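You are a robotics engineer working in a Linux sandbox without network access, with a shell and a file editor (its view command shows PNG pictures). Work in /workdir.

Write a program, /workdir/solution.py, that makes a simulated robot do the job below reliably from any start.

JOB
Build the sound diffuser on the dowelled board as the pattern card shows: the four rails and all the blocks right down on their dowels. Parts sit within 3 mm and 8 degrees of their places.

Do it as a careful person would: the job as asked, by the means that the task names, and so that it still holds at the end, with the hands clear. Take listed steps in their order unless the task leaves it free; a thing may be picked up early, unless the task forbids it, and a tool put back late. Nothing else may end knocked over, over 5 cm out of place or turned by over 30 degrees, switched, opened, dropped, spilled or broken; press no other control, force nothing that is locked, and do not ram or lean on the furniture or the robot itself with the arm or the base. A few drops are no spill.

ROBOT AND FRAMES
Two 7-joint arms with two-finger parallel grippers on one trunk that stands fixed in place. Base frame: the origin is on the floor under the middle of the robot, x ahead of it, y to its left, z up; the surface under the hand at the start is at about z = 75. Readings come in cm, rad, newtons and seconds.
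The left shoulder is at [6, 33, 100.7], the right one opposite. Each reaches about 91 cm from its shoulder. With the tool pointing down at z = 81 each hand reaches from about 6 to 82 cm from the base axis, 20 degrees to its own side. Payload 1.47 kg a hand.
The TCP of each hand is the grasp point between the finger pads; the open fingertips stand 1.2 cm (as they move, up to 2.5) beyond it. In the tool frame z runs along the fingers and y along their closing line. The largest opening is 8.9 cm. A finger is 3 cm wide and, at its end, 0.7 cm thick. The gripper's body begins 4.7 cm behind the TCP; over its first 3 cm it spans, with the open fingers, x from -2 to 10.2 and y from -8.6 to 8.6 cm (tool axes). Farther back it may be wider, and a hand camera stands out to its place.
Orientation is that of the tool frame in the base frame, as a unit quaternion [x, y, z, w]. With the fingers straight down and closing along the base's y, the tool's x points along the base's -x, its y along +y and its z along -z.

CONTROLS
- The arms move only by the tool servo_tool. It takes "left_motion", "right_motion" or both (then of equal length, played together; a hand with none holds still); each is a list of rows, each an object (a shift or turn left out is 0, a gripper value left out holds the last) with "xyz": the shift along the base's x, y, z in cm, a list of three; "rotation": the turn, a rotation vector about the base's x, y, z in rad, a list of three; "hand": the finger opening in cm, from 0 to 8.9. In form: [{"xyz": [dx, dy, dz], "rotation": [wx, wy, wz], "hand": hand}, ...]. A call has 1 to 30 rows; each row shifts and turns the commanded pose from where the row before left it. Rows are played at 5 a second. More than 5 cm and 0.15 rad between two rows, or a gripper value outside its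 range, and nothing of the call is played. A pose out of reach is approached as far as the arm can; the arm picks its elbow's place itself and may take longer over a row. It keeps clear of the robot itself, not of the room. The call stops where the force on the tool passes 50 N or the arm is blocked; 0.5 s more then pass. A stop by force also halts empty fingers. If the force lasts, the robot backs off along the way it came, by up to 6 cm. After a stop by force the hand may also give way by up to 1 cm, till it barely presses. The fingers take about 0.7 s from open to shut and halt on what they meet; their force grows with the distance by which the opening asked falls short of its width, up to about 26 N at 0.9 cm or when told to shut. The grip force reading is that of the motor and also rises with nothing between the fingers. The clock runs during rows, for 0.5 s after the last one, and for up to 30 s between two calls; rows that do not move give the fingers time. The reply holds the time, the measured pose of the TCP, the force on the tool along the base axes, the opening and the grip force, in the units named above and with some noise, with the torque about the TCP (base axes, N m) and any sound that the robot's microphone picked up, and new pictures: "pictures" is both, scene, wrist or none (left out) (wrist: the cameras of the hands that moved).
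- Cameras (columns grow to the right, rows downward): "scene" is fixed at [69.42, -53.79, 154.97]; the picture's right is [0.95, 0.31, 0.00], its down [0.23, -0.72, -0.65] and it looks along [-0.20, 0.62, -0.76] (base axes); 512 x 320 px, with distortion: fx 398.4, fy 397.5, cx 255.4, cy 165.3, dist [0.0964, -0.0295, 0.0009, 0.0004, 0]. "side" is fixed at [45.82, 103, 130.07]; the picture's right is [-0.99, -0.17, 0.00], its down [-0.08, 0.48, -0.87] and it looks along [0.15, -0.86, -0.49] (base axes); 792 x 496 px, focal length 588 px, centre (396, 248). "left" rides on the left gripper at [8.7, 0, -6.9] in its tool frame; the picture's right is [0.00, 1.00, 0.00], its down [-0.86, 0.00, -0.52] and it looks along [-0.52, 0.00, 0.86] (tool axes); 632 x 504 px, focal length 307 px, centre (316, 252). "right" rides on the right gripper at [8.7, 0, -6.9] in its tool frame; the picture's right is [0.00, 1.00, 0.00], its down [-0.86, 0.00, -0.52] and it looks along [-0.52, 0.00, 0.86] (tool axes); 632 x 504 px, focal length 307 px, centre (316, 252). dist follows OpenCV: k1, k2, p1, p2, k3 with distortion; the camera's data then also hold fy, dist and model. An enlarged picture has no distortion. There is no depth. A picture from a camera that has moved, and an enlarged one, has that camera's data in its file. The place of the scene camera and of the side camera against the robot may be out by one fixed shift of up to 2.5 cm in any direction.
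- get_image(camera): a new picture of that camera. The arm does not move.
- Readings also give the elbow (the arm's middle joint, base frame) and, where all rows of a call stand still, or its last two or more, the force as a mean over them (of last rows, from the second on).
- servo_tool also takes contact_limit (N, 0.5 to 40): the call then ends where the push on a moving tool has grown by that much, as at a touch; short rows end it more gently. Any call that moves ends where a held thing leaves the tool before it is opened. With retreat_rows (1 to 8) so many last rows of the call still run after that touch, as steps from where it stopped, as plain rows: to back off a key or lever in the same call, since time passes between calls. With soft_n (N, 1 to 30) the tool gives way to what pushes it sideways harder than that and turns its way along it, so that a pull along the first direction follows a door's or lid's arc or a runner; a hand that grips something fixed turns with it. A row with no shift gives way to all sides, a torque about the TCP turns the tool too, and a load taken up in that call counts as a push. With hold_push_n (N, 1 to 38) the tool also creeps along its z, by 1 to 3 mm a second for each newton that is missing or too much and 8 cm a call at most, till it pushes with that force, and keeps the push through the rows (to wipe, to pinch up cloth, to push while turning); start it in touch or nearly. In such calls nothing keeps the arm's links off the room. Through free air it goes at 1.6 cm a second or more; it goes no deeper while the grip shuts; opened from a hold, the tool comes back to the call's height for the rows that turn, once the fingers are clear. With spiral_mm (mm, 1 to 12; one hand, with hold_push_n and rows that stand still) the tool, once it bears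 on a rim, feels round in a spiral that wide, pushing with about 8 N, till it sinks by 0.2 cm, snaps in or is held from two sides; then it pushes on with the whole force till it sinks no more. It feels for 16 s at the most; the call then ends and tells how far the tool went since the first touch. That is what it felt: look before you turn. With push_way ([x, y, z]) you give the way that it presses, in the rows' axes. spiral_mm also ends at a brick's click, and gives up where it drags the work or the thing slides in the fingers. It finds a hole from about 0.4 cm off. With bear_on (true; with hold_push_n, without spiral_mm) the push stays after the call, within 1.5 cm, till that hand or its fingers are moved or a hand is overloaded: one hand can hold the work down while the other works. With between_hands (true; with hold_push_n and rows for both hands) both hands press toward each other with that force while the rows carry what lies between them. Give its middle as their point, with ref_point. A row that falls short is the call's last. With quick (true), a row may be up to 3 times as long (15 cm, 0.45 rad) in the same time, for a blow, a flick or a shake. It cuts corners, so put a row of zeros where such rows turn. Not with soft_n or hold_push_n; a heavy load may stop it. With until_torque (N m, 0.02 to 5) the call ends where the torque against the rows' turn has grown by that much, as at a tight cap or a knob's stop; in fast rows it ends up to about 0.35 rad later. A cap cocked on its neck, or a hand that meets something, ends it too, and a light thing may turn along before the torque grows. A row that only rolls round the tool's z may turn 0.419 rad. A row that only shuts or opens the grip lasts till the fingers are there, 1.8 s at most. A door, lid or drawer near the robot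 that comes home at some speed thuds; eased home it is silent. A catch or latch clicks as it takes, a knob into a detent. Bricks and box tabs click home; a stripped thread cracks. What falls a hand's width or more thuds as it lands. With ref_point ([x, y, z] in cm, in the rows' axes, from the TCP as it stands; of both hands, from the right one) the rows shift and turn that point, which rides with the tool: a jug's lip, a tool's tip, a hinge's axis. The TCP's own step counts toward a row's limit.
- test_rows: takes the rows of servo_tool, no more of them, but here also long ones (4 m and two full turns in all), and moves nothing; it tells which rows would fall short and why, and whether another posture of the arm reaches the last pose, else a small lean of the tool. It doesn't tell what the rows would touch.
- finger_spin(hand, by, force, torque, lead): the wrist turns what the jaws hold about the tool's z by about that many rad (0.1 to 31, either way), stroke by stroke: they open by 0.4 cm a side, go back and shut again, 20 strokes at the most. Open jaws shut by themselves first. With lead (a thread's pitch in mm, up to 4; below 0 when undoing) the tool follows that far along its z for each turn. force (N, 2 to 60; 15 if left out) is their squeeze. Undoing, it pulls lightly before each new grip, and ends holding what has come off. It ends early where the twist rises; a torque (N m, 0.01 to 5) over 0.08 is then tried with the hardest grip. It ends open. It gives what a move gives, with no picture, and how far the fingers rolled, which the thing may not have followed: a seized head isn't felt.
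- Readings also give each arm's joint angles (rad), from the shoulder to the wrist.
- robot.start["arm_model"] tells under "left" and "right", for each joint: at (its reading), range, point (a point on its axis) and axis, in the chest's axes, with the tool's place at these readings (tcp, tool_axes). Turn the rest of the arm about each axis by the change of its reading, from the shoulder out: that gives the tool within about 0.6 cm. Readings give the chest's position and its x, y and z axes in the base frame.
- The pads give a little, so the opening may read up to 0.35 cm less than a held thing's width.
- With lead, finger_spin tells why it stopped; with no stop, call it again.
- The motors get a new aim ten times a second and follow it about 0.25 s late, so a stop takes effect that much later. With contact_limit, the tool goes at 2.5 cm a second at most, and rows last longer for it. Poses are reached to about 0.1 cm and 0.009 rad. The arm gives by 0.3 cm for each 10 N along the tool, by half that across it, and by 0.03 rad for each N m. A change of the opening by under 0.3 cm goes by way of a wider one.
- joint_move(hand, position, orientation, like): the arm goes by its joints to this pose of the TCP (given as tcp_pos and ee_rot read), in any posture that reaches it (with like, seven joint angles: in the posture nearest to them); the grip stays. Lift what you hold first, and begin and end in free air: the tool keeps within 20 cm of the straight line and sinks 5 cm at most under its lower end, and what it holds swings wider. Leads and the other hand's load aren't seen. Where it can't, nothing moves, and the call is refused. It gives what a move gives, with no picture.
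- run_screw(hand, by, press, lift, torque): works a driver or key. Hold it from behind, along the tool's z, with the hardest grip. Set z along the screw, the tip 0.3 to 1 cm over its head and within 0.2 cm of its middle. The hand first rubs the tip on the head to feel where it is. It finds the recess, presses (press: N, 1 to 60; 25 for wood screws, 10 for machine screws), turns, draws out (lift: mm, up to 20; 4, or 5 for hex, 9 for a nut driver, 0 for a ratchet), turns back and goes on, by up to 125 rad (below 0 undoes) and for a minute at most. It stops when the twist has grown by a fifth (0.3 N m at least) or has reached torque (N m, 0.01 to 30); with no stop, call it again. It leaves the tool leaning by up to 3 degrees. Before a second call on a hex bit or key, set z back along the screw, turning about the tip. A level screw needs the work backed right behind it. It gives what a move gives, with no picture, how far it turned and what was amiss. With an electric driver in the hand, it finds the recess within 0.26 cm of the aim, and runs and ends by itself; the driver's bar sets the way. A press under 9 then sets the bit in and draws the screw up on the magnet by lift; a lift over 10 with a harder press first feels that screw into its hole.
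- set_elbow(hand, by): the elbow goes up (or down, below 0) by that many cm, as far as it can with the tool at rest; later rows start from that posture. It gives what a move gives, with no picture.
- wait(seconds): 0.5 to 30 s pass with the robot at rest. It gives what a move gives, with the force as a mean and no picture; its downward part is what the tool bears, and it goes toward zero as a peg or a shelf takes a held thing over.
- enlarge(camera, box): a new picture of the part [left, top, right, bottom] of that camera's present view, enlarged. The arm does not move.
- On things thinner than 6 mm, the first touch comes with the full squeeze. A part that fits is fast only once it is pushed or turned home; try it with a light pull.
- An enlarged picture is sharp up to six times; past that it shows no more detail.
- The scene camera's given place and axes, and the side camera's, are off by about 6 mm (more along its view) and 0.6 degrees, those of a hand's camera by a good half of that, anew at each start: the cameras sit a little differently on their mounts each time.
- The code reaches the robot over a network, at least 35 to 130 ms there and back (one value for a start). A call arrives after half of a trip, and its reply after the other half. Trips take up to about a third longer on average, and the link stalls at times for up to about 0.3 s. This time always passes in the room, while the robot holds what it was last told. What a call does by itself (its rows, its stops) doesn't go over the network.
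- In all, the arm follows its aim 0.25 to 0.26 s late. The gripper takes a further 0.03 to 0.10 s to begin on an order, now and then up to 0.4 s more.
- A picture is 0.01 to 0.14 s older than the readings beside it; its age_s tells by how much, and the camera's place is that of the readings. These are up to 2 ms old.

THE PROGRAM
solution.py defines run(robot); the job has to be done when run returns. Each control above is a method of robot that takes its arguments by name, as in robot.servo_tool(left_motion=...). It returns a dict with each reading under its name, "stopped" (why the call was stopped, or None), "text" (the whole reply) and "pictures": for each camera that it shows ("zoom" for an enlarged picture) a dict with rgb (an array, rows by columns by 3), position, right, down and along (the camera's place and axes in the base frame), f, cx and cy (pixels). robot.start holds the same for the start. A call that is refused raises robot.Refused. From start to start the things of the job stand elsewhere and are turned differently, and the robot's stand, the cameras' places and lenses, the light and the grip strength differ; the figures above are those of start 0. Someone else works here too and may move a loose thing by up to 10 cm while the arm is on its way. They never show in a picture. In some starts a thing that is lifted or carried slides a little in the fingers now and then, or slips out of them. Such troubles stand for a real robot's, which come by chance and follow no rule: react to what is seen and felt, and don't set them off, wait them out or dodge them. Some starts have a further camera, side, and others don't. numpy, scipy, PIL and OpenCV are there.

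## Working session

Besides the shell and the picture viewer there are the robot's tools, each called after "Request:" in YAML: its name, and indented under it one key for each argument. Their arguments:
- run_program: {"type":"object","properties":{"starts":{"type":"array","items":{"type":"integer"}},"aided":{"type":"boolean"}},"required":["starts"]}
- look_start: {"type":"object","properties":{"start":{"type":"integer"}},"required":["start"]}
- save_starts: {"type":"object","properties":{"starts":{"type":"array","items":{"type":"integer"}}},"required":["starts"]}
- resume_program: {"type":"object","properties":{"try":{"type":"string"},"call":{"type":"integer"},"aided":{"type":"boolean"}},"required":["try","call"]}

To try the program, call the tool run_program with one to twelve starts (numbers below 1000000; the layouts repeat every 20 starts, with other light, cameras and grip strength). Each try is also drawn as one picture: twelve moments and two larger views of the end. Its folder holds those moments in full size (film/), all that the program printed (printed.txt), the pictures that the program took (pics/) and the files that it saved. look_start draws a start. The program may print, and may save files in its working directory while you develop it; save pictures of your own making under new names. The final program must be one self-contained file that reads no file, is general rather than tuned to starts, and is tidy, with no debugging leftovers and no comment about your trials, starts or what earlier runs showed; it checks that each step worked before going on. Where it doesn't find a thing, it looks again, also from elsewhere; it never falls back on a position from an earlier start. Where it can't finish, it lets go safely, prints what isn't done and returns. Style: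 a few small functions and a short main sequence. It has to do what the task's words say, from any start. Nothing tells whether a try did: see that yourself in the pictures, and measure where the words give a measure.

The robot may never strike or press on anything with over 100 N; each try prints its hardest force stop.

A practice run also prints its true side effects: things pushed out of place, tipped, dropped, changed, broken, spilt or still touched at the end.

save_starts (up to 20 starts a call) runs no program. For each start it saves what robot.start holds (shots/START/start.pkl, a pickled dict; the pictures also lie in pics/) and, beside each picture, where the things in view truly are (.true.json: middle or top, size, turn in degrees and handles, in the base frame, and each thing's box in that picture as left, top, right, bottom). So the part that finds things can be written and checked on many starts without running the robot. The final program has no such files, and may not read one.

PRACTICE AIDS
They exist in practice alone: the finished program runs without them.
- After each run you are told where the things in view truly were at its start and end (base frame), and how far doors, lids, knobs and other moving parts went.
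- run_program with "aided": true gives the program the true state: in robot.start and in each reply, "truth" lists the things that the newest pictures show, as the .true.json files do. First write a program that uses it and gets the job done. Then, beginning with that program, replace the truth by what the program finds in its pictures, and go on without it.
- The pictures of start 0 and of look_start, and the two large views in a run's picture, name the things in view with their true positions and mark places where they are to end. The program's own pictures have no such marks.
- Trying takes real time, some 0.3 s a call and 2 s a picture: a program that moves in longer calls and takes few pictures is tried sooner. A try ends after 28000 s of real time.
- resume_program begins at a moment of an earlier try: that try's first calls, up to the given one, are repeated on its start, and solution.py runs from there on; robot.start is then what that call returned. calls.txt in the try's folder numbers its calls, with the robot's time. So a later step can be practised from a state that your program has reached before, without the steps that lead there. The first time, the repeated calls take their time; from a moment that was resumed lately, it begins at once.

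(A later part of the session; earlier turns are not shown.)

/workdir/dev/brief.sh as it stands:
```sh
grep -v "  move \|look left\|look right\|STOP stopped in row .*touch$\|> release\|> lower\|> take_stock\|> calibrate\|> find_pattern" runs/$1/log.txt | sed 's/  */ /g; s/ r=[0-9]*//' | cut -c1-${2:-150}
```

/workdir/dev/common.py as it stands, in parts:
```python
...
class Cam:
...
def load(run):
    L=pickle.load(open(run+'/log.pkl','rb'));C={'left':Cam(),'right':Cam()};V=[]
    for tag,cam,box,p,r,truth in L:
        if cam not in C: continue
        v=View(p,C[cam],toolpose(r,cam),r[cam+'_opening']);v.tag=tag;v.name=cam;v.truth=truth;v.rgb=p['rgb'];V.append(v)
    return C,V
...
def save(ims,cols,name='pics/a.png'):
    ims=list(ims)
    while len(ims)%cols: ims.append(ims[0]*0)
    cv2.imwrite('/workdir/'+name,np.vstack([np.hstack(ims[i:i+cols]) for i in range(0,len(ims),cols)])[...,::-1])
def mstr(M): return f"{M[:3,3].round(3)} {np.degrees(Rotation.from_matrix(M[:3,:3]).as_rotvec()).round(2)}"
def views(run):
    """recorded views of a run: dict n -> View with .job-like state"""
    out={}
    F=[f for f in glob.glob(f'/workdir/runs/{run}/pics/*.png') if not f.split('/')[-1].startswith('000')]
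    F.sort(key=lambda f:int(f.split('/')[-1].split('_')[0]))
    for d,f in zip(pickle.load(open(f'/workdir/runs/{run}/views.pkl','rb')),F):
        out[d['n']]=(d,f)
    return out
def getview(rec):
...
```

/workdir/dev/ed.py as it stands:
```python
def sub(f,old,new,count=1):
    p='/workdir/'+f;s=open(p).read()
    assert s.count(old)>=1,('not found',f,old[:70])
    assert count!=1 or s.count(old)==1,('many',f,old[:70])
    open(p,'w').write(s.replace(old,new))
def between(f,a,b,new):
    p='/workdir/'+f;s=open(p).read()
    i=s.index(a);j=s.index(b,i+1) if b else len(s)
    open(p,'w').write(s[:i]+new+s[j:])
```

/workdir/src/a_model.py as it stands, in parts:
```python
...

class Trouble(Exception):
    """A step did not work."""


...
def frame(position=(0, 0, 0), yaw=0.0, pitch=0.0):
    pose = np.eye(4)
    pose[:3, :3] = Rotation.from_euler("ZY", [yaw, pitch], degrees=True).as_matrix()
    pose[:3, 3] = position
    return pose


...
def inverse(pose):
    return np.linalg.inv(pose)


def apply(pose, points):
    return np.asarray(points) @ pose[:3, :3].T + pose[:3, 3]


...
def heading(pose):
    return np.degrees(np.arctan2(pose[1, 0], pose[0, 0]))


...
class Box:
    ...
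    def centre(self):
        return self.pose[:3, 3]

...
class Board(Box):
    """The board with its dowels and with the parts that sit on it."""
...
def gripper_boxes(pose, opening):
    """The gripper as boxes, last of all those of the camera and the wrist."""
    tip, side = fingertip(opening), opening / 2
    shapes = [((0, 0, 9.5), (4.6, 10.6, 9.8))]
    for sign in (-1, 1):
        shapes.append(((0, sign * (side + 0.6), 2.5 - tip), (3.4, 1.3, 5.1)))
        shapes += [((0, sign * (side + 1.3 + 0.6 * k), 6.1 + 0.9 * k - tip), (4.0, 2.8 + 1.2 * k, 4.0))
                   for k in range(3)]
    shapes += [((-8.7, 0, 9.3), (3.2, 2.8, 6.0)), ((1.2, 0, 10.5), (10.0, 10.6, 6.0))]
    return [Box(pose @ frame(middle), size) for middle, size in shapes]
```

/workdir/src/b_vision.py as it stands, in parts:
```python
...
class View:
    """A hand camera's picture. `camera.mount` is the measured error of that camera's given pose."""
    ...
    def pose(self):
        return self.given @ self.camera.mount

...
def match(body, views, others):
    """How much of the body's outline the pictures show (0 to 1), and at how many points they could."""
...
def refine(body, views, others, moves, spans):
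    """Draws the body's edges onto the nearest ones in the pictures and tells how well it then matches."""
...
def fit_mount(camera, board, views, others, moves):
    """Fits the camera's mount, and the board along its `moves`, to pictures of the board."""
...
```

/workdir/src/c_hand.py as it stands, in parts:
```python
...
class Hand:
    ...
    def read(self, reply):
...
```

```bash
cd /workdir && cat > solution.py <<'E'
import numpy as np
from scipy.spatial.transform import Rotation as R
np.set_printoptions(suppress=True,precision=2,linewidth=200)
def run(robot):
    p0=np.array(robot.start['left_tcp_pos']); q0=R.from_quat(robot.start['left_ee_rot']); last=robot.start
    c=p0+[.04,-.06,0]
    def call(rows,tag,**k):
        nonlocal last
        t=last['time']; last=r=robot.servo_tool(left_motion=rows,**k)
        if tag: print(tag,np.array(r['left_tcp_pos'])-c,np.degrees((R.from_quat(r['left_ee_rot'])*q0.inv()).as_rotvec()),r.get('left_mean force',r['left_force']),r['left_wrist_torque'],round(r['time']-t,1),(r['stopped'] or '')[:110])
        return r
    def go(p,tag='',n=3,still=2,**k):
        d=(p-last['left_tcp_pos'])/n; w=(q0*R.from_quat(last['left_ee_rot']).inv()).as_rotvec()/n
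        return call([{'xyz':list(d),'rotation':list(w)}]*n+[{'xyz':[0,0,0]}]*still,tag,**k)
    Z={'xyz':[0,0,0]}
    for mode in 'soft','softrows','spiral','push':
      for off in (.15,0),(0,.18),(-.15,-.15):
        go(np.r_[last['left_tcp_pos'][:2],p0[2]],n=6)
        go(c+[*off,-.2],f'{mode} {off}')
        if mode=='soft': r=call([Z]*20,'   ',hold_push_n=6,soft_n=1)
        if mode=='softrows': r=call([{'xyz':[0,0,-.1]}]*20,'   ',soft_n=1,contact_limit=12)
        if mode=='spiral':
            r=call([Z]*3,'   ',hold_push_n=8,spiral_mm=3); print([l for l in r['text'].split('\n') if not l.startswith(('left','right','chest','time'))])
        if mode=='push': r=call([{'xyz':[0,0,-.2]}]*11,'   ',contact_limit=14)
E
```

```text
(no output)
```

Request:
resume_program:
  try: "009_start0"
  call: 243

```text
start 0: the program ran to its end; ended at 604 s after 36 calls; force stops 0; side effects: diffuser cream is still touched; picture: runs/011_start0/film.png
truly, at the start (base frame, cm): dowelled board middle [55.8, 18.0, 76.7], turned -96.0 degrees; edge rail middle [55.0, 36.6, 76.3], turned -3.0 degrees; edge rail middle [56.8, 32.8, 76.3], turned 0.0 degrees; edge rail middle [55.7, 4.0, 76.3], turned -1.0 degrees; edge rail middle [60.1, -2.0, 76.3], turned -7.0 degrees; short diffuser block middle [50.7, 56.8, 77.5], turned -81.0 degrees; short diffuser block middle [41.0, 41.9, 77.5], turned -90.0 degrees; short diffuser block middle [40.3, -0.3, 77.5], turned -112.0 degrees; short diffuser block middle [45.9, -17.2, 77.5], turned -83.0 degrees; middle diffuser block middle [58.9, 56.3, 78.8], turned -64.0 degrees; middle diffuser block middle [52.0, 44.2, 78.8], turned -93.0 degrees; middle diffuser block middle [49.8, -8.0, 78.8], turned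 -81.0 degrees; middle diffuser block middle [53.7, -19.8, 78.8], turned -124.0 degrees; long diffuser block middle [64.7, 42.2, 80.0], turned -85.0 degrees; long diffuser block middle [58.1, 44.5, 80.0], turned -81.0 degrees; long diffuser block middle [57.9, -9.1, 80.0], turned -89.0 degrees
truly, at the end (base frame, cm): dowelled board middle [54.9, 17.9, 76.7], turned -98.0 degrees; edge rail middle [54.4, 8.5, 78.1], turned -8.0 degrees; edge rail middle [64.4, 17.5, 78.1], turned -98.0 degrees; edge rail middle [55.4, 27.4, 78.1], turned 172.0 degrees; edge rail middle [45.4, 18.4, 78.1], turned 82.0 degrees; short diffuser block middle [48.8, 20.9, 79.3], turned -98.0 degrees; short diffuser block middle [41.0, 41.9, 77.5], turned -90.0 degrees; short diffuser block middle [57.5, 15.5, 81.0], turned 84.0 degrees; short diffuser block middle [53.6, 24.6, 79.3], turned -8.0 degrees; middle diffuser block middle [58.9, 56.3, 78.8], turned -64.0 degrees; middle diffuser block middle [52.0, 44.2, 78.8], turned -93.0 degrees; middle diffuser block middle [49.8, -8.0, 78.8], turned -81.0 degrees; middle diffuser block middle [53.7, -19.8, 78.8], turned -124.0 degrees; long diffuser block middle [64.7, 42.2, 80.0], turned -85.0 degrees; long diffuser block middle [38.7, 31.4, 80.0], turned -81.0 degrees; long diffuser block middle [57.9, -9.1, 80.0], turned -89.0 degrees
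row 12 (left hand): the force on the tool changed by as much as was asked; the commanded pose now l
softrows (0, 0.18) [ 0.    0.18 -0.21] [-0.15  0.17 -0.32] [0.25, -0.08, -0.2] [-0.02, -0.03, -0.01] 1.5 
    [-0.07  0.05 -2.16] [-0.29  0.67 -0.48] [0.3, -0.2, 0.2] [-0.05, -0.05, 0.0] 4.6 
softrows (-0.15, -0.15) [-0.12 -0.17 -0.17] [ 0.15 -0.17  0.41] [-0.09, -0.14, -0.39] [0.01, 0.03, 0.01] 1.6 
    [-0.12 -0.05 -0.74] [ 0.39 -0.27  0.57] [0.5, 0.9, -1.0] [0.02, 0.0, -0.02] 3.3 stopped in row 14 (left hand): the force on the tool changed by as much as was asked; the commanded pose now l
spiral (0.15, 0) [ 0.12  0.1  -0.18] [ 0.31 -0.34 -0.16] [-0.27, 0.12, -0.34] [0.01, 0.03, 0.0] 1.6 
    [ 0.01  0.15 -2.24] [-0.11 -0.56 -0.  ] [-3.54, -0.45, 5.87] [0.0, 0.02, 0.02] 7.5 stopped in row 3 (left hand): it sank and bears again, or is held from two sides; the commanded pose is now th
['the left tool went since the first touch: [-0.11, 0.07, -1.72]', 'stopped in row 3 (left hand): it sank and bears again, or is held from two sides; the commanded pose is now the measured one']
spiral (0, 0.18) [ 0.01  0.18 -0.15] [-0.41 -0.06 -0.  ] [-0.18, 0.02, -0.32] [-0.04, -0.02, 0.01] 1.6 
    [-0.76 -0.12 -2.3 ] [ 0.4  -0.1  -0.08] [0.1, 0.64, 6.77] [-0.07, -0.1, 0.09] 16.8 
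['the left tool went since the first touch: [-0.8, -0.25, -0.06]']
spiral (-0.15, -0.15) [-0.18 -0.2  -0.19] [-0.24  0.09 -0.  ] [0.24, -0.23, -0.34] [0.0, -0.02, -0.01] 1.6 
    [-0.4  -0.23 -0.62] [-0.59 -0.37 -0.49] [-0.54, -0.13, 7.28] [-0.15, 0.01, -0.01] 17.4 
['the left tool went since the first touch: [-0.27, -0.05, 0.0]']
push (0.15, 0) [ 0.15  0.02 -0.18] [ 0.    0.   -0.24] [0.12, 0.1, -0.78] [0.01, 0.01, 0.0] 1.5 
    [ 0.27  0.02 -0.66] [-0.07  0.25 -0.32] [-0.4, 0.0, 0.5] [-0.01, 0.01, -0.01] 2.2 stopped in row 8 (left hand): the force on the tool changed by as much as was asked; the commanded pose now li
push (0, 0.18) [-0.03  0.12 -0.19] [ 0.23 -0.26  0.25] [0.1, -0.1, -0.23] [0.02, 0.01, 0.03] 1.6 
    [ 0.04  0.15 -0.67] [-0.08  0.08  0.16] [-0.9, 0.3, 0.4] [0.04, 0.01, 0.03] 2.2 stopped in row 8 (left hand): the force on the tool changed by as much as was asked; the commanded pose now li
push (-0.15, -0.15) [-0.2  -0.08 -0.12] [ 0.14 -0.33  0.16] [-0.05, 0.25, -0.78] [0.0, 0.02, 0.0] 1.6 
    [-0.12 -0.14 -0.67] [ 0.06 -0.41  0.16] [-0.5, 0.8, 1.0] [0.0, 0.02, 0.03] 2.3 stopped in row 8 (left hand): the force on the tool changed by as much as was asked; the commanded pose now li
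```

```bash
cd /workdir && head -14 runs/011_start0/printed.txt | cut -c1-200
```

```text
soft (0.15, 0) [ 0.19 -0.01 -0.18] [0. 0. 0.] [0.19, 0.34, -0.53] [0.0, 0.01, -0.01] 1.6 
    [ 0.04  0.04 -2.16] [-0.47  0.35 -0.08] [-0.84, -0.43, 2.9] [-0.12, 0.12, 0.01] 4.6 
soft (0, 0.18) [ 0.02  0.18 -0.17] [0.09 0.08 0.  ] [0.18, 0.0, -0.19] [-0.01, 0.01, -0.03] 1.6 
    [ 0.    0.05 -2.15] [-0.47  0.35 -0.08] [-0.38, -0.48, 2.92] [-0.1, 0.04, 0.03] 4.6 
soft (-0.15, -0.15) [-0.11 -0.08 -0.18] [ 0.15 -0.17 -0.  ] [-0.08, 0.13, -0.61] [-0.02, -0.04, 0.01] 1.5 
    [-0.04 -0.01 -2.16] [0.1 0.4 0. ] [-0.06, 0.41, 3.32] [-0.08, -0.02, -0.01] 4.6 
softrows (0.15, 0) [ 0.07 -0.03 -0.25] [ 0.24 -0.09 -0.08] [-0.11, -0.5, -0.24] [0.0, -0.01, -0.03] 1.6 
    [ 0.21  0.01 -0.47] [-0.15  0.33  0.16] [-0.2, 1.3, 0.1] [-0.02, 0.0, 0.01] 3.0 stopped in row 12 (left hand): the force on the tool changed by as much as was asked; the commanded pose now l
softrows (0, 0.18) [ 0.    0.18 -0.21] [-0.15  0.17 -0.32] [0.25, -0.08, -0.2] [-0.02, -0.03, -0.01] 1.5 
    [-0.07  0.05 -2.16] [-0.29  0.67 -0.48] [0.3, -0.2, 0.2] [-0.05, -0.05, 0.0] 4.6 
softrows (-0.15, -0.15) [-0.12 -0.17 -0.17] [ 0.15 -0.17  0.41] [-0.09, -0.14, -0.39] [0.01, 0.03, 0.01] 1.6 
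    [-0.12 -0.05 -0.74] [ 0.39 -0.27  0.57] [0.5, 0.9, -1.0] [0.02, 0.0, -0.02] 3.3 stopped in row 14 (left hand): the force on the tool changed by as much as was asked; the commanded pose now l
spiral (0.15, 0) [ 0.12  0.1  -0.18] [ 0.31 -0.34 -0.16] [-0.27, 0.12, -0.34] [0.01, 0.03, 0.0] 1.6 
    [ 0.01  0.15 -2.24] [-0.11 -0.56 -0.  ] [-3.54, -0.45, 5.87] [0.0, 0.02, 0.02] 7.5 stopped in row 3 (left hand): it sank and bears again, or is held from two sides; the commanded pose is now th
```

```bash
cd /workdir && bash dev/brief.sh 009_start13 200 | head -40; echo; bash dev/brief.sh 009_start3 200 | grep -v "load \|fit board" | head -50
```

```text
[3 t=9] fit board 0.90 [51.77 9. 75.9 ] [1.3 0. 0. ] moved [-0.03 -0. 0. ] [1.3 0. 0. ]
[9 t=19] < calibrate [-0.21 -0.26 -0.31] [ 0.2 -0.2 0.1] board [52.11 9.27 75.9 ] [1.1 0. 0. ]
[11 t=23] < find_pattern rrrrctcotobcbcotobtb
[28 t=55] < calibrate [0.19 0.01 0.41] [-0.3 -0.5 0.2] board [52.11 9.27 75.9 ] [1.1 0. 0. ]
[28 t=55] < take_stock orange[46.3 34.5] orange[ 45.4 -17.3] cream[ 35. -18.5] rail[45.5 -6.1] cream[39.7 45.3] orange[ 45.5 -29.2] teal[ 54.6 -17.9] brown[ 62.4 -17.3] rail[51.7 23.2] cream[ 36.5 -28
[28 t=55] > pick left rail@[45.46 -6.15 76.3 ] [9.2 0. 0. ] [0. 0. 1.8] [0. 0. 0.] 
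[31 t=86] fit rail 1.00 [45.41 -6.17 76.3 ] [9.3 0. 0. ] moved [-0.05 -0.01 0. ] [0.1 0. 0. ]
[35 t=97] > seat slot rail [-0.8 9.5] [0. 0. 0.] [0. 0. 0.] 
[38 t=107] fit board 1.00 [52.18 9.33 75.9 ] [1.1 0. 0. ] moved [0.08 0.06 0. ] [-0. 0. 0.]
[38 t=107] load 0.89 in hand [ 0.03 -0.07 -1.9 ] [ 0.1 -0.3 0. ] was [ 0.06 0. -1.83] [-0. -0.1 0. ]
[41 t=112] < lower True high -0.07 entry 1.7
[43 t=115] > move_aside teal@[ 54.49 -17.88 80. ] [-20.5 0. 0. ] 
[43 t=115] > pick right teal@[ 54.49 -17.88 80. ] [-20.5 0. 0. ] [0. 0. 4.] [0. 0. 0.] 
[46 t=122] fit teal 0.96 [ 54.67 -17.83 80. ] [-19.8 0. 0. ] moved [0.15 0.12 0. ] [0.7 0. 0. ]
[50 t=132] > set_down right teal@[33.68 -5.67 80. ] [-19.6 0. 0. ] 
[52 t=134] load 0.55 in hand [-0.44 -0.02 -3.33] [ 0.2 -3.4 0.5] was [ 0.02 0. -3.98] [-0. -0.1 0. ]
[56 t=144] > pick left rail@[ 51.86 -11.44 76.3 ] [2. 0. 0.] [0. 0. 1.8] [0. 0. 0.] 
[59 t=152] fit rail 1.00 [ 51.75 -11.5 76.3 ] [2. 0. 0.] moved [-0.12 -0.05 0. ] [0. 0. 0.]
[63 t=163] > seat slot rail [-9.5 -0.8] [0. 0. 0.] [0. 0. 0.] 
[67 t=175] fit board 0.89 [52.11 9.34 75.9 ] [1.1 0. 0. ] moved [-0.07 0.02 0. ] [-0. 0. 0.]
[67 t=175] load 0.89 in hand [ 0.02 0.01 -1.79] [-0.1 0.1 -0. ] was [ 0.04 0. -1.78] [ 0. 0.1 -0. ]
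[70 t=181] < lower True high -0.02 entry 2.6
[72 t=184] > move_aside rail@[51.94 26.74 76.3 ] [-0.1 0. 0. ] 
[72 t=184] > move_aside teal@[54.46 32.71 80. ] [-8.4 0. 0. ] (rail@[51.94 26.74 76.3 ] [-0.1 0. 0. ]) 
[72 t=184] > pick left teal@[54.46 32.71 80. ] [-8.4 0. 0. ] [0. 0. 4.] [180. 0. 0.] 
[74 t=188] fit teal 0.85 [54.56 32.78 80. ] [-8.7 0. 0. ] moved [0.09 0.08 0. ] [-0.4 0. 0. ]
[78 t=197] > set_down left teal@[33.61 4.84 80. ] [-8.7 0. 0. ] 
[80 t=199] load 0.82 in hand [ 0.08 -0.04 -4.13] [-179.5 -0.7 -0.2] was [-0.01 -0. -4.03] [180. 0. 0.]
[84 t=210] > move_aside rail@[51.97 26.8 76.3 ] [0.1 0. 0. ] 
[84 t=210] > move_aside rail@[51.71 23.27 76.3 ] [1. 0. 0.] (rail@[51.97 26.8 76.3 ] [0.1 0. 0. ]) 
[84 t=210] !!! TROUBLE no hand gets at a rail part [51.71 23.27 76.3 ]
[84 t=210] > recover [51.71 23.27 76.3 ] 
[86 t=213] > look_around [51.71 23.27 76.3 ] 
[92 t=223] < take_stock orange[46.3 34.5] orange[ 45.4 -17.4] cream[ 34.9 -18.6] cream[39.7 45.3] orange[ 45.5 -29.2] brown[ 62.3 -17.2] rail[51.7 23.2] cream[ 36.5 -28. ] orange[50.7 41.1] cream[37.4
[92 t=223] > move_aside rail@[51.93 26.77 76.3 ] [0. 0. 0.] 
[92 t=223] > move_aside rail@[51.66 23.23 76.3 ] [1. 0. 0.] (rail@[51.93 26.77 76.3 ] [0. 0. 0.]) 
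[92 t=223] !!! TROUBLE no hand gets at a rail part [51.66 23.23 76.3 ]
[92 t=223] > recover [51.66 23.23 76.3 ] 
[94 t=227] > look_around [51.66 23.23 76.3 ] 
[100 t=239] < take_stock orange[46.3 34.5] orange[ 45.4 -17.4] cream[ 34.9 -18.6] cream[39.7 45.3] orange[ 45.5 -29.2] brown[ 62.3 -17.2] rail[51.6 23.2] cream[ 36.5 -28. ] orange[50.7 41.2] cream[37.

[9 t=19] < calibrate [-0.34 -0.2 0.64] [-0.3 0.3 -0.3] board [54.83 24.71 75.9 ] [2.5 0. 0. ]
[11 t=22] < find_pattern rrrrctcotobcbcotobtb
[28 t=52] < calibrate [-0.15 -0.25 -0.06] [-0.1 0. -0.1] board [54.83 24.71 75.9 ] [2.5 0. 0. ]
[28 t=52] < take_stock brown[72.5 -2.8] cream[42.4 0. ] orange[50.1 58.2] rail[56.7 37.8] cream[ 43.4 -13.4] orange[39.6 36.9] orange[53.8 -3.1] rail[56.8 42.4] cream[41.8 45.3] orange[ 51.5 -12.5] te
[28 t=52] > pick left rail@[62.82 9.26 76.3 ] [3.2 0. 0. ] [0. 0. 1.8] [180. 0. 0.] 
[31 t=83] fit rail 0.95 [62.87 9.26 76.3 ] [3.3 0. 0. ] moved [ 0.05 -0. 0. ] [0.1 0. 0. ]
[35 t=94] > seat slot rail [-9.5 -0.8] [0. 0. 0.] [180. 0. 0.] 
[41 t=107] < lower True high -0.05 entry 1.7
[43 t=110] > pick left rail@[56.8 42.45 76.3 ] [5. 0. 0.] [0. 0. 1.8] [180. 0. 0.] 
[45 t=113] fit rail 0.99 [56.85 42.5 76.3 ] [5. 0. 0.] moved [0.06 0.05 0. ] [0. 0. 0.]
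[49 t=123] > seat slot rail [-0.8 9.5] [0. 0. 0.] [180. 0. 0.] 
[55 t=133] < lower False high 2.53 entry 2.6
[61 t=139] < lower False high 1.95 entry 2.6
[67 t=147] < lower False high 0.94 entry 2.6
[73 t=153] < lower False high 1.91 entry 2.6
[74 t=155] !!! TROUBLE a rail part does not go onto its dowels
[74 t=155] > recover 
[74 t=155] > set_down left rail@[52.89 47.24 76.3 ] [-42.1 0. 0. ] 
[83 t=172] > pick left rail@[52.99 47.24 76.3 ] [-42.2 0. 0. ] [0. 0. 1.8] [0. 0. 0.] 
[85 t=177] fit rail 1.00 [52.63 47.47 76.3 ] [-42.1 0. 0. ] moved [-0.41 -0.07 0. ] [0. 0. 0.]
[89 t=187] > seat slot rail [-0.8 9.5] [0. 0. 0.] [0. 0. 0.] 
[95 t=200] < lower False high 2.35 entry 2.6
[101 t=206] < lower False high 1.33 entry 2.6
[107 t=214] < lower False high 1.22 entry 2.6
[113 t=222] < lower True high -0.11 entry 2.6
[115 t=225] > move_aside teal@[60.65 -3.74 80. ] [-2.3 0. 0. ] 
[115 t=225] > pick left teal@[60.65 -3.74 80. ] [-2.3 0. 0. ] [0. 0. 4.] [90. 0. 0.] 
[117 t=229] fit teal 0.88 [60.55 -3.93 80. ] [-2.1 0. 0. ] moved [-0.09 -0.19 0. ] [0.2 0. 0. ]
[121 t=237] > set_down left teal@[51.39 47.25 80. ] [-2.3 0. 0. ] 
[127 t=252] > pick left rail@[59.38 3.86 76.3 ] [3. 0. 0.] [0. 0. 1.8] [0. 0. 0.] 
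[129 t=255] fit rail 0.97 [59.36 3.9 76.3 ] [3. 0. 0.] moved [-0.02 0.04 0. ] [0.1 0. 0. ]
[133 t=265] > seat slot rail [9.5 0.8] [0. 0. 0.] [0. 0. 0.] 
[139 t=278] < lower False high 1.23 entry 2.6
[145 t=286] < lower True high -0.07 entry 2.6
[147 t=289] > move_aside rail@[56.68 37.88 76.3 ] [-0.1 0. 0. ] 
[147 t=289] !!! TROUBLE no hand gets at a rail part [56.68 37.88 76.3 ]
[147 t=289] > recover [56.68 37.88 76.3 ] 
[149 t=291] > look_around [56.68 37.88 76.3 ] 
[155 t=299] < take_stock brown[72.6 -2.9] cream[42.5 0.1] orange[50.1 58.2] rail[56.8 37.8] cream[ 43.4 -13.4] orange[39.7 36.9] orange[53.7 -3.1] cream[41.8 45.3] orange[ 51.4 -12.5] teal[58.3 56. ] 
[155 t=299] > move_aside rail@[56.76 37.82 76.3 ] [0.1 0. 0. ] 
[155 t=299] !!! TROUBLE no hand gets at a rail part [56.76 37.82 76.3 ]
[155 t=299] > recover [56.76 37.82 76.3 ] 
[157 t=303] > look_around [56.76 37.82 76.3 ] 
[163 t=315] < take_stock brown[72.6 -2.9] cream[42.4 0.1] orange[50.1 58.2] rail[56.7 37.8] cream[ 43.4 -13.4] orange[39.6 36.9] orange[53.8 -3.2] cream[41.8 45.3] orange[ 51.4 -12.5] teal[58.3 56. ] 
[163 t=315] > move_aside rail@[56.73 37.83 76.3 ] [-0. 0. 0.] 
[163 t=315] !!! TROUBLE no hand gets at a rail part [56.73 37.83 76.3 ]
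[163 t=315] > recover [56.73 37.83 76.3 ] 
[165 t=319] > look_around [56.73 37.83 76.3 ] 
[171 t=331] < take_stock brown[72.6 -2.9] cream[42.4 0.1] orange[50.1 58.2] rail[56.7 37.8] cream[ 43.4 -13.4] orange[39.6 36.9] orange[53.7 -3.1] cream[41.8 45.3] orange[ 51.4 -12.5] teal[58.3 56. ] 
[171 t=331] > move_aside rail@[56.73 37.83 76.3 ] [-0. 0. 0.] 
```

```bash
cd /workdir && bash dev/brief.sh 009_start2 160 | grep -v "load \|fit board\|lower True" | tail -32;  grep -B8 "did not get" runs/009_start2/log.txt | sed 's/  */ /g; s/ r=[0-9]*//' | cut -c1-220 | head -40
```

```text
[10 t=24] < calibrate [-0.25 -0.02 -0.45] [-0.1 -0.1 -0.5] board [53.52 8.49 75.9 ] [3.6 0. 0. ]
[12 t=28] < find_pattern rrrrctcotobcbcotobtb
[29 t=58] < calibrate [ 0.07 -0.34 0.36] [ 0. 0.3 -0.1] board [53.52 8.49 75.9 ] [3.6 0. 0. ]
[29 t=58] < take_stock brown[67.4 38. ] rail[54.7 23.5] cream[41.4 31.9] brown[75.9 32.2] orange[49.6 33.1] orange[ 53.2 -24.3] cream[40. 43.2] teal[57.9 46. ] 
[29 t=58] > pick left rail@[58.87 -6.84 76.3 ] [0.4 0. 0. ] [0. 0. 1.8] [0. 0. 0.] 
[32 t=88] fit rail 1.00 [58.82 -6.84 76.3 ] [0.4 0. 0. ] moved [-0.05 -0.01 0. ] [-0. 0. 0.]
[36 t=99] > seat slot rail [-9.5 -0.8] [0. 0. 0.] [0. 0. 0.] 
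[43 t=116] < lower False high 1.33 entry 1.7
[49 t=122] < lower False high 1.20 entry 1.7
[57 t=132] > pick left rail@[54.72 23.55 76.3 ] [-2.3 0. 0. ] [0. 0. 1.8] [180. 0. 0.] 
[59 t=136] fit rail 1.00 [54.77 23.56 76.3 ] [-2.3 0. 0. ] moved [0.05 0.01 0. ] [0. 0. 0.]
[63 t=146] > seat slot rail [9.5 0.8] [0. 0. 0.] [180. 0. 0.] 
[71 t=162] > move_aside teal@[58.07 33.62 80. ] [-2.5 0. 0. ] 
[71 t=162] > pick left teal@[58.07 33.62 80. ] [-2.5 0. 0. ] [0. 0. 4.] [90. 0. 0.] 
[73 t=164] fit teal 0.92 [57.95 33.59 80. ] [-3.4 0. 0. ] moved [-0.11 -0.04 0. ] [-0.9 0. 0. ]
[77 t=173] > set_down left teal@[38.03 23.43 80. ] [-3.7 0. 0. ] 
[83 t=186] > pick left rail@[56.04 27.63 76.3 ] [1.2 0. 0. ] [0. 0. 1.8] [180. 0. 0.] 
[85 t=189] fit rail 1.00 [56.08 27.71 76.3 ] [1.2 0. 0. ] moved [0.04 0.07 0. ] [0. 0. 0.]
[89 t=200] > seat slot rail [-0.8 9.5] [0. 0. 0.] [180. 0. 0.] 
[97 t=214] > move_aside teal@[ 58.11 -16.93 80. ] [-13.9 0. 0. ] 
[97 t=214] > pick right teal@[ 58.11 -16.93 80. ] [-13.9 0. 0. ] [0. 0. 4.] [0. 0. 0.] 
[100 t=221] fit teal 0.80 [ 58.16 -16.92 80. ] [-11.9 0. 0. ] moved [0.05 0.02 0. ] [2. 0. 0.]
[104 t=229] > set_down right teal@[45.57 23.51 80. ] [-11.9 0. 0. ] 
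[105 t=233] NOTE right hand out of reach, approached as far as the arm can row 11 (row 11: the arm is stretched; short by 1.8 cm and 0.0 rad)
[105 t=233] !!! TROUBLE the arm did not get where it should [45.75 23.47 99.09]
[105 t=233] > recover [45.75 23.47 99.09] 
[105 t=233] > set_down right teal@[38.07 14.51 80. ] [-11.9 0. 0. ] 
[106 t=235] !!! TROUBLE the arm did not get where it should [38.25 14.47 99.09]
[108 t=240] end
[100 t=221] look right
[100 t=221] fit teal 0.80 [ 58.16 -16.92 80. ] [-11.9 0. 0. ] moved [0.05 0.02 0. ] [2. 0. 0.]
[101 t=224] move r [ 58.16 -16.92 88.5 ] [-11.9 0. 0. ] err [-0.02 0.02 0.03] [-0.14 -0.22 -0.01] F [0.5 0. 0.7] [ 0. -0.01 0.01] o 5.47 q7 -140 -151 st 49 6
[102 t=226] move r [ 58.16 -16.92 84. ] [-11.9 0. 0. ] err [ 0.16 -0.03 0.09] [-0.14 -0.22 -0.01] F [ 0.8 0.6 -0.1] [0.01 0. 0. ] o 5.47 q7 -138 -151 st 48 6
[104 t=229] move r [ 58.24 -16.94 99.1 ] [-11.9 0. 0. ] err [-0.04 -0.12 -0.02] [-0.14 -0.22 -0.01] F [-0.2 -0.2 -1.6] [0.02 0.04 0.04] o 4.16 q7 -143 -151 st 52 
[104 t=229] > set_down right teal@[45.57 23.51 80. ] [-11.9 0. 0. ] 
[105 t=233] NOTE right hand out of reach, approached as far as the arm can row 11 (row 11: the arm is stretched; short by 1.8 cm and 0.0 rad)
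[105 t=233] move r [45.75 23.47 99.09] [-11.9 -0.2 -0. ] err [ 0.78 -1.63 0.12] [ 0.01 -0.11 0. ] F [ 0.8 -0.7 -0.8] [0.01 0.02 0.03] o 4.16 q7 -109 -113 st 66 
[105 t=233] !!! TROUBLE the arm did not get where it should [45.75 23.47 99.09]
[105 t=233] > recover [45.75 23.47 99.09] 
[105 t=233] > set_down right teal@[38.07 14.51 80. ] [-11.9 0. 0. ] 
[106 t=235] move r [38.25 14.47 99.09] [-11.9 -0.2 -0. ] err [ 0.37 -0.83 0.01] [-0.09 0.02 -0. ] F [0.2 0.6 0.1] [ 0.01 0.03 -0.01] o 4.16 q7 -100 -112 st 55 
[106 t=235] !!! TROUBLE the arm did not get where it should [38.25 14.47 99.09]
```

```bash
cd /workdir && ls runs/003_start0/pics runs/002_start0/pics | grep -v json | tr '\n' ' '; ls pics | tr '\n' ' '
cat > solution.py <<'E'
import numpy as np
def run(robot):
    p=np.array(robot.start['left_tcp_pos']); t=np.array([48,55,103.])
    r=robot.servo_tool(left_motion=[{'xyz':list((t-p)/14),'rotation':[0,0,np.pi/2/14]}]*14+[{'xyz':[0,0,0]}]*2)
    c=robot.start['pictures']['side']
    for o in 2.3,5.2:
        r=robot.servo_tool(left_motion=[{'hand':o}]+[{'xyz':[0,0,0]}]*4)
        d=np.array(r['left_tcp_pos'])+[0,0,4]-c['position']
        u=c['f']*d@c['right']/(d@c['along'])+c['cx']; v=c['f']*d@c['down']/(d@c['along'])+c['cy']
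        z=robot.enlarge(camera='side',box=[int(u-110),int(v-90),int(u+110),int(v+90)])
        print(r['left_tcp_pos'],r['left_opening'],{k:v for k,v in z['pictures']['zoom'].items() if k!='rgb'})
E
```

```text
runs/002_start0/pics: 000_left.png 000_right.png 000_scene.png 000_side.png 002_left.png 003_zoom.png 004_zoom.png 006_left.png 007_zoom.png 010_left.png 012_left.png 014_left.png 017_left.png 021_scene.png 022_zoom.png 023_right.png  runs/003_start0/pics: 000_left.png 000_right.png 000_scene.png 000_side.png 003_left.png 006_left.png 008_left.png 011_left.png 013_left.png 014_zoom.png 017_left.png 018_zoom.png 020_left.png 021_zoom.png 027_right.png 029_right.png 032_right.png 033_side.png 035_right.png 038_right.png a.png m.png m_left0.png m_left1.png m_left2.png m_left3.png m_scene.png 
```

Request:
run_program:
  starts: [0]

```text
start 0: the program ran to its end; ended at 8 s after 5 calls; force stops 0; side effects: none; picture: runs/012_start0/film.png
truly, at the start (base frame, cm): dowelled board middle [55.8, 18.0, 76.7], turned -96.0 degrees; edge rail middle [55.0, 36.6, 76.3], turned -3.0 degrees; edge rail middle [56.8, 32.8, 76.3], turned 0.0 degrees; edge rail middle [55.7, 4.0, 76.3], turned -1.0 degrees; edge rail middle [60.1, -2.0, 76.3], turned -7.0 degrees; short diffuser block middle [50.7, 56.8, 77.5], turned -81.0 degrees; short diffuser block middle [41.0, 41.9, 77.5], turned -90.0 degrees; short diffuser block middle [40.3, -0.3, 77.5], turned -112.0 degrees; short diffuser block middle [45.9, -17.2, 77.5], turned -83.0 degrees; middle diffuser block middle [58.9, 56.3, 78.8], turned -64.0 degrees; middle diffuser block middle [52.0, 44.2, 78.8], turned -93.0 degrees; middle diffuser block middle [49.8, -8.0, 78.8], turned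 -81.0 degrees; middle diffuser block middle [53.7, -19.8, 78.8], turned -124.0 degrees; long diffuser block middle [64.7, 42.2, 80.0], turned -85.0 degrees; long diffuser block middle [58.1, 44.5, 80.0], turned -81.0 degrees; long diffuser block middle [57.9, -9.1, 80.0], turned -89.0 degrees
truly, at the end (base frame, cm): dowelled board middle [55.8, 18.0, 76.7], turned -96.0 degrees; edge rail middle [55.0, 36.6, 76.3], turned -3.0 degrees; edge rail middle [56.8, 32.8, 76.3], turned 0.0 degrees; edge rail middle [55.7, 4.0, 76.3], turned -1.0 degrees; edge rail middle [60.1, -2.0, 76.3], turned -7.0 degrees; short diffuser block middle [50.7, 56.8, 77.5], turned -81.0 degrees; short diffuser block middle [41.0, 41.9, 77.5], turned -90.0 degrees; short diffuser block middle [40.3, -0.3, 77.5], turned -112.0 degrees; short diffuser block middle [45.9, -17.2, 77.5], turned -83.0 degrees; middle diffuser block middle [58.9, 56.3, 78.8], turned -64.0 degrees; middle diffuser block middle [52.0, 44.2, 78.8], turned -93.0 degrees; middle diffuser block middle [49.8, -8.0, 78.8], turned -81.0 degrees; middle diffuser block middle [53.7, -19.8, 78.8], turned -124.0 degrees; long diffuser block middle [64.7, 42.2, 80.0], turned -85.0 degrees; long diffuser block middle [58.1, 44.5, 80.0], turned -81.0 degrees; long diffuser block middle [57.9, -9.1, 80.0], turned -89.0 degrees
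[47.92, 54.94, 103.02] 2.29 {'position': array([ 45.82, 103.  , 130.07]), 'right': array([-0.9853, -0.1711,  0.    ]), 'down': array([-0.0842,  0.4848, -0.8706]), 'along': array([ 0.1489, -0.8577, -0.492 ]), 'f': 1620.8, 'cx': 208.6, 'cy': 352.7, 'age_s': 0.033}
[47.92, 54.94, 103.02] 5.17 {'position': array([ 45.82, 103.  , 130.07]), 'right': array([-0.9853, -0.1711,  0.    ]), 'down': array([-0.0842,  0.4848, -0.8706]), 'along': array([ 0.1489, -0.8577, -0.492 ]), 'f': 1620.8, 'cx': 208.6, 'cy': 352.7, 'age_s': 0.016}
```

```bash
cd /workdir && ls runs/012_start0/pics; python3 - <<'E'
exec(open('/workdir/dev/common.py').read())
ims=[]
for f,o in zip(sorted(glob.glob('runs/012_start0/pics/*zoom.png')),(2.29,5.17)):
    rgb=cv2.imread(f)[...,::-1]; c=json.load(open(f[:-3]+'json')); 
    p=dict(position=[45.82,103,130.07],right=[-0.9853,-0.1711,0],down=[-0.0842,0.4848,-0.8706],along=[0.1489,-0.8577,-0.492],f=1620.8,cx=208.6,cy=352.7,rgb=rgb)
    H=frame((47.92,54.94,103.02),90)
    v=View(p,Cam(),H,o); im=cv2.resize((255*(rgb/255)**.5).astype('u1'),None,fx=1.3,fy=1.3)
    ims.append(im); print(rgb.shape)
save(ims,2)
E
```

```text
000_left.json
000_left.png
000_right.json
000_right.png
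000_scene.json
000_scene.png
000_side.json
000_side.png
004_zoom.json
004_zoom.png
006_zoom.json
006_zoom.png
(496, 792, 3)
(496, 792, 3)
```

View /workdir/pics/a.png

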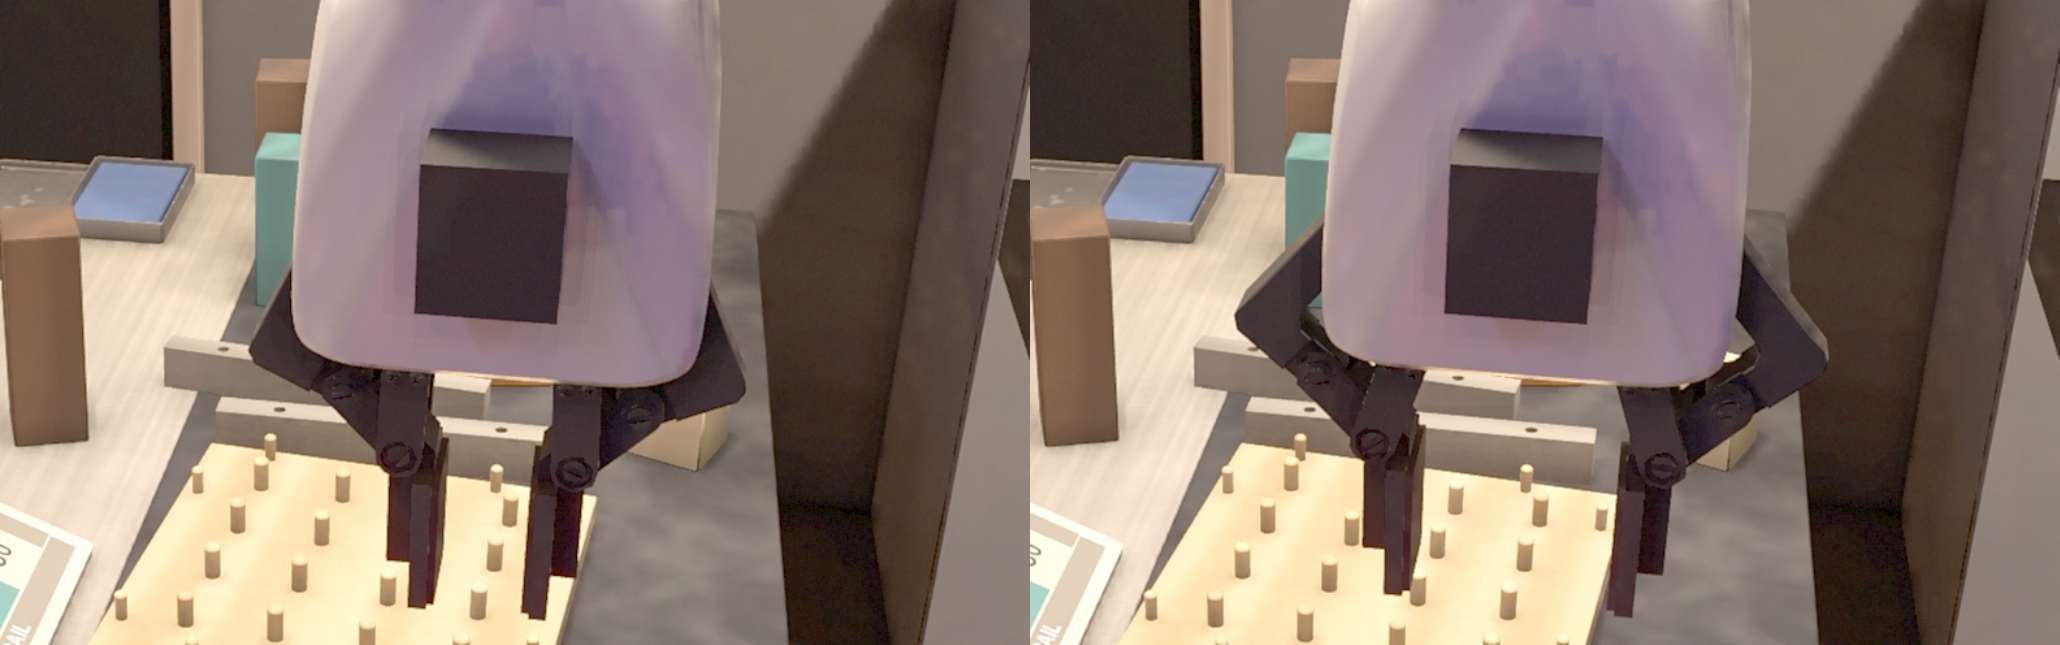

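```bash
cd /workdir && cat > dev/cal.py <<'E'
exec(open('/workdir/dev/common.py').read())
for run in sys.argv[1:]:
    R=views(run); ns=[n for n in R if R[n][0]['side']=='left']
    V=[getview(R[n]) for n in ns[:12]]
    cam=Cam(); cam.mount=V[6].camera.mount.copy()
    for v in V: v.camera=cam
    print(run,ns[:12],'run mount',mstr(cam.mount))
    m0=cam.mount.copy()
    for name,idx in (('4',range(4)),('5',range(5)),('9',range(9)),('last5',range(4,9))):
        cam.mount=m0.copy(); b=Board(V[6].board.pose.copy())
        q=fit_mount(cam,b,[V[i] for i in idx],V[9].loose,ON_TABLE)
        # where does a point at the foot appear
        P=np.array([[0,0,-4.],[0,0,-11.]]); v=V[0]; W=apply(v.hand,P)
        d=apply(inverse(v.hand),apply(v.given@cam.mount@inverse(v.given@m0),W))-P
        print('  ',name,f'{q:.2f}',mstr(cam.mount),'| board',b.centre[:2].round(2),round(heading(b.pose),2),'shift',d.round(2).tolist())
    cam.mount=m0.copy()
    for v,n in zip(V[:9],ns):
        b=Board(V[6].board.pose.copy()); q=refine(b,[v],V[9].loose,np.eye(6),np.array([1,1,1,.1,.1,.1]))
        print('     view',n,f'{q:.2f}',match(b,[v],V[9].loose)[1],mstr(inverse(V[6].board.pose)@b.pose))
E
python3 dev/cal.py 009_start0 009_start13 009_start3
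```

```text
009_start0 [3, 5, 7, 9, 11, 13, 15, 17, 19, 31, 38, 45] run mount [ 0.021 -0.331  0.385] [-0.17  0.46 -0.08]
   4 0.97 [ 0.021 -0.331  0.385] [-0.17  0.46 -0.08] | board [55.76 18.03] -6.01 shift [[0.0, 0.0, -0.0], [0.0, 0.0, -0.0]]
   5 0.98 [ 0.009 -0.279  0.406] [-0.07  0.52 -0.19] | board [55.76 18.03] -5.88 shift [[0.04, 0.0, -0.01], [0.03, 0.0, -0.01]]
   9 0.98 [ 0.04  -0.238  0.413] [-0.    0.47 -0.19] | board [55.76 18.02] -5.91 shift [[0.06, 0.02, -0.0], [0.04, 0.02, -0.0]]
   last5 0.98 [ 0.101 -0.253  0.43 ] [-0.01  0.4  -0.25] | board [55.79 18.  ] -5.86 shift [[0.06, 0.07, -0.02], [0.04, 0.06, -0.02]]
     view 3 0.98 153 [0.01  0.001 0.003] [ 0.17  0.2  -0.02]
     view 5 0.98 205 [ 0.001 -0.001  0.007] [0.02 0.06 0.03]
     view 7 0.98 229 [-0.001 -0.002  0.008] [ 0.08 -0.01  0.03]
     view 9 0.95 205 [-0.01  -0.008 -0.016] [-0.01 -0.34  0.01]
     view 11 0.98 201 [-0.016  0.063  0.128] [ 0.08 -0.41  0.02]
     view 13 0.98 227 [-0.024 -0.12   0.12 ] [-0.3  -0.11  0.01]
     view 15 0.97 259 [-0.037 -0.044  0.068] [-0.19 -0.14  0.03]
     view 17 0.00 0 [0. 0. 0.] [ 0.  0. -0.]
     view 19 0.99 63 [-0.02  -0.023  0.031] [0.74 1.61 0.03]
009_start13 [3, 5, 7, 9, 11, 13, 15, 17, 19, 31, 38, 59] run mount [-0.206 -0.258 -0.314] [ 0.07 -0.21  0.16]
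   4 0.97 [-0.207 -0.258 -0.314] [ 0.07 -0.21  0.16] | board [52.11  9.27] 1.09 shift [[-0.0, -0.0, -0.0], [-0.0, -0.0, -0.0]]
   5 0.98 [-0.192 -0.225 -0.303] [ 0.13 -0.23  0.13] | board [52.11  9.27] 1.1 shift [[0.02, 0.01, -0.0], [0.02, 0.01, -0.0]]
   9 0.97 [-0.194 -0.206 -0.298] [ 0.15 -0.22  0.12] | board [52.1   9.27] 1.11 shift [[0.04, 0.01, 0.0], [0.03, 0.01, 0.0]]
   last5 0.97 [-0.168 -0.103 -0.293] [ 0.25 -0.27  0.14] | board [52.07  9.28] 1.03 shift [[0.11, 0.02, 0.03], [0.09, 0.02, 0.03]]
     view 3 0.96 200 [ 0.029 -0.002  0.031] [ 0.07  0.91 -0.12]
     view 5 0.96 211 [ 0.006  0.029 -0.067] [0.18 0.54 0.06]
     view 7 0.98 236 [-0.003 -0.005  0.007] [ 0.09  0.17 -0.03]
     view 9 0.97 215 [-0.024 -0.    -0.058] [-0.43 -0.11  0.11]
     view 11 0.99 192 [0.035 0.023 0.153] [-0.01 -0.32 -0.06]
     view 13 0.97 239 [-0.004 -0.007  0.061] [-0.36  0.22 -0.07]
     view 15 0.95 259 [-0.047 -0.035 -0.005] [-0.26  0.15 -0.01]
     view 17 0.00 0 [0. 0. 0.] [ 0.  0. -0.]
     view 19 1.00 57 [-0.033 -0.007 -0.129] [ 1.22  1.75 -0.05]
009_start3 [3, 5, 7, 9, 11, 13, 15, 17, 19, 31, 38, 45] run mount [-0.335 -0.204  0.644] [-0.25  0.27 -0.31]
   4 0.98 [-0.335 -0.204  0.644] [-0.25  0.27 -0.31] | board [54.83 24.71] 2.53 shift [[-0.0, 0.0, 0.0], [-0.0, 0.0, 0.0]]
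   5 0.97 [-0.313 -0.226  0.645] [-0.29  0.21 -0.26] | board [54.83 24.71] 2.46 shift [[-0.01, 0.01, -0.01], [-0.01, 0.01, -0.01]]
   9 0.97 [-0.34  -0.16   0.652] [-0.18  0.27 -0.29] | board [54.83 24.7 ] 2.5 shift [[0.03, -0.01, 0.0], [0.02, -0.0, 0.0]]
   last5 0.95 [-0.363 -0.183  0.627] [-0.18  0.3  -0.36] | board [54.86 24.67] 2.54 shift [[-0.0, -0.02, 0.01], [-0.01, -0.02, 0.01]]
     view 3 0.96 165 [0.019 0.005 0.045] [-0.5   0.29 -0.04]
     view 5 0.97 205 [-0.002  0.025 -0.005] [-0.04  0.16  0.02]
     view 7 0.98 236 [ 0.002 -0.004  0.002] [0.15 0.04 0.01]
     view 9 0.95 215 [-0.022 -0.008 -0.001] [-0.01 -0.35  0.04]
     view 11 0.96 223 [ 0.03  -0.022  0.076] [-0.03 -0.42 -0.02]
     view 13 0.96 230 [ 0.001 -0.012  0.083] [ 0.03 -0.01 -0.03]
     view 15 0.91 259 [ 0.014 -0.052  0.061] [ 0.16 -0.13 -0.03]
     view 17 0.00 0 [ 0. -0.  0.] [0. 0. 0.]
     view 19 0.98 56 [-0.011  0.013 -0.081] [ 0.79  0.5  -0.03]
```

```bash
cd /workdir && cat dev/ed.py; python3 - <<'E'
exec(open('/workdir/dev/ed.py').read())
between('src/a_model.py','    shapes = [((0, 0, 9.5)','    shapes += [((-8.7', '''    shapes = [((0, 0, 9.5), (4.6, 10.6, 9.8))]
    for sign, (width, thickness, start) in itertools.product((-1, 1), FINGER):
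        shapes.append(((0, sign * (side + thickness / 2), start + 2 - tip), (width, thickness, 4.0)))
''')
sub('src/a_model.py','''

class Trouble(''','''FINGER = ((3.3, 0.75, 0.0), (3.3, 1.25, 1.1), (4.0, 2.7, 4.2), (4.0, 3.9, 5.3), (4.0, 5.1, 6.5))


class Trouble(''')
E
sed -n 20,30p src/a_model.py; tail -12 src/a_model.py
```

```text
def sub(f,old,new,count=1):
    p='/workdir/'+f;s=open(p).read()
    assert s.count(old)>=1,('not found',f,old[:70])
    assert count!=1 or s.count(old)==1,('many',f,old[:70])
    open(p,'w').write(s.replace(old,new))
def between(f,a,b,new):
    p='/workdir/'+f;s=open(p).read()
    i=s.index(a);j=s.index(b,i+1) if b else len(s)
    open(p,'w').write(s[:i]+new+s[j:])
WIDTH = 4.12
SIZES = {"rail": (18.8, 1.6, 2.6), "cream": (WIDTH, WIDTH, 5.0), "orange": (WIDTH, WIDTH, 7.5),
         "teal": (WIDTH, WIDTH, 10.0), "brown": (WIDTH, WIDTH, 12.5)}
COLOURS = ("cream", "orange", "teal", "brown")
SHADES = {"rail": (1.5, 0.19, 0.2), "cream": (1.57, 0.19, 0.33), "orange": (1.43, 0.55, 0.74),
          "teal": (1.41, -0.28, 0.14), "brown": (1.31, 0.4, 0.31)}
FINGER = ((3.3, 0.75, 0.0), (3.3, 1.25, 1.1), (4.0, 2.7, 4.2), (4.0, 3.9, 5.3), (4.0, 5.1, 6.5))


class Trouble(Exception):
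    """A step did not work."""
    """How far the fingertips stand beyond the TCP."""
    return np.sqrt(5.5 ** 2 - (opening / 2 - 0.9) ** 2) - 3.0


def gripper_boxes(pose, opening):
    """The gripper as boxes, last of all those of the camera and the wrist."""
    tip, side = fingertip(opening), opening / 2
    shapes = [((0, 0, 9.5), (4.6, 10.6, 9.8))]
    for sign, (width, thickness, start) in itertools.product((-1, 1), FINGER):
        shapes.append(((0, sign * (side + thickness / 2), start + 2 - tip), (width, thickness, 4.0)))
    shapes += [((-8.7, 0, 9.3), (3.2, 2.8, 6.0)), ((1.2, 0, 10.5), (10.0, 10.6, 6.0))]
    return [Box(pose @ frame(middle), size) for middle, size in shapes]
```

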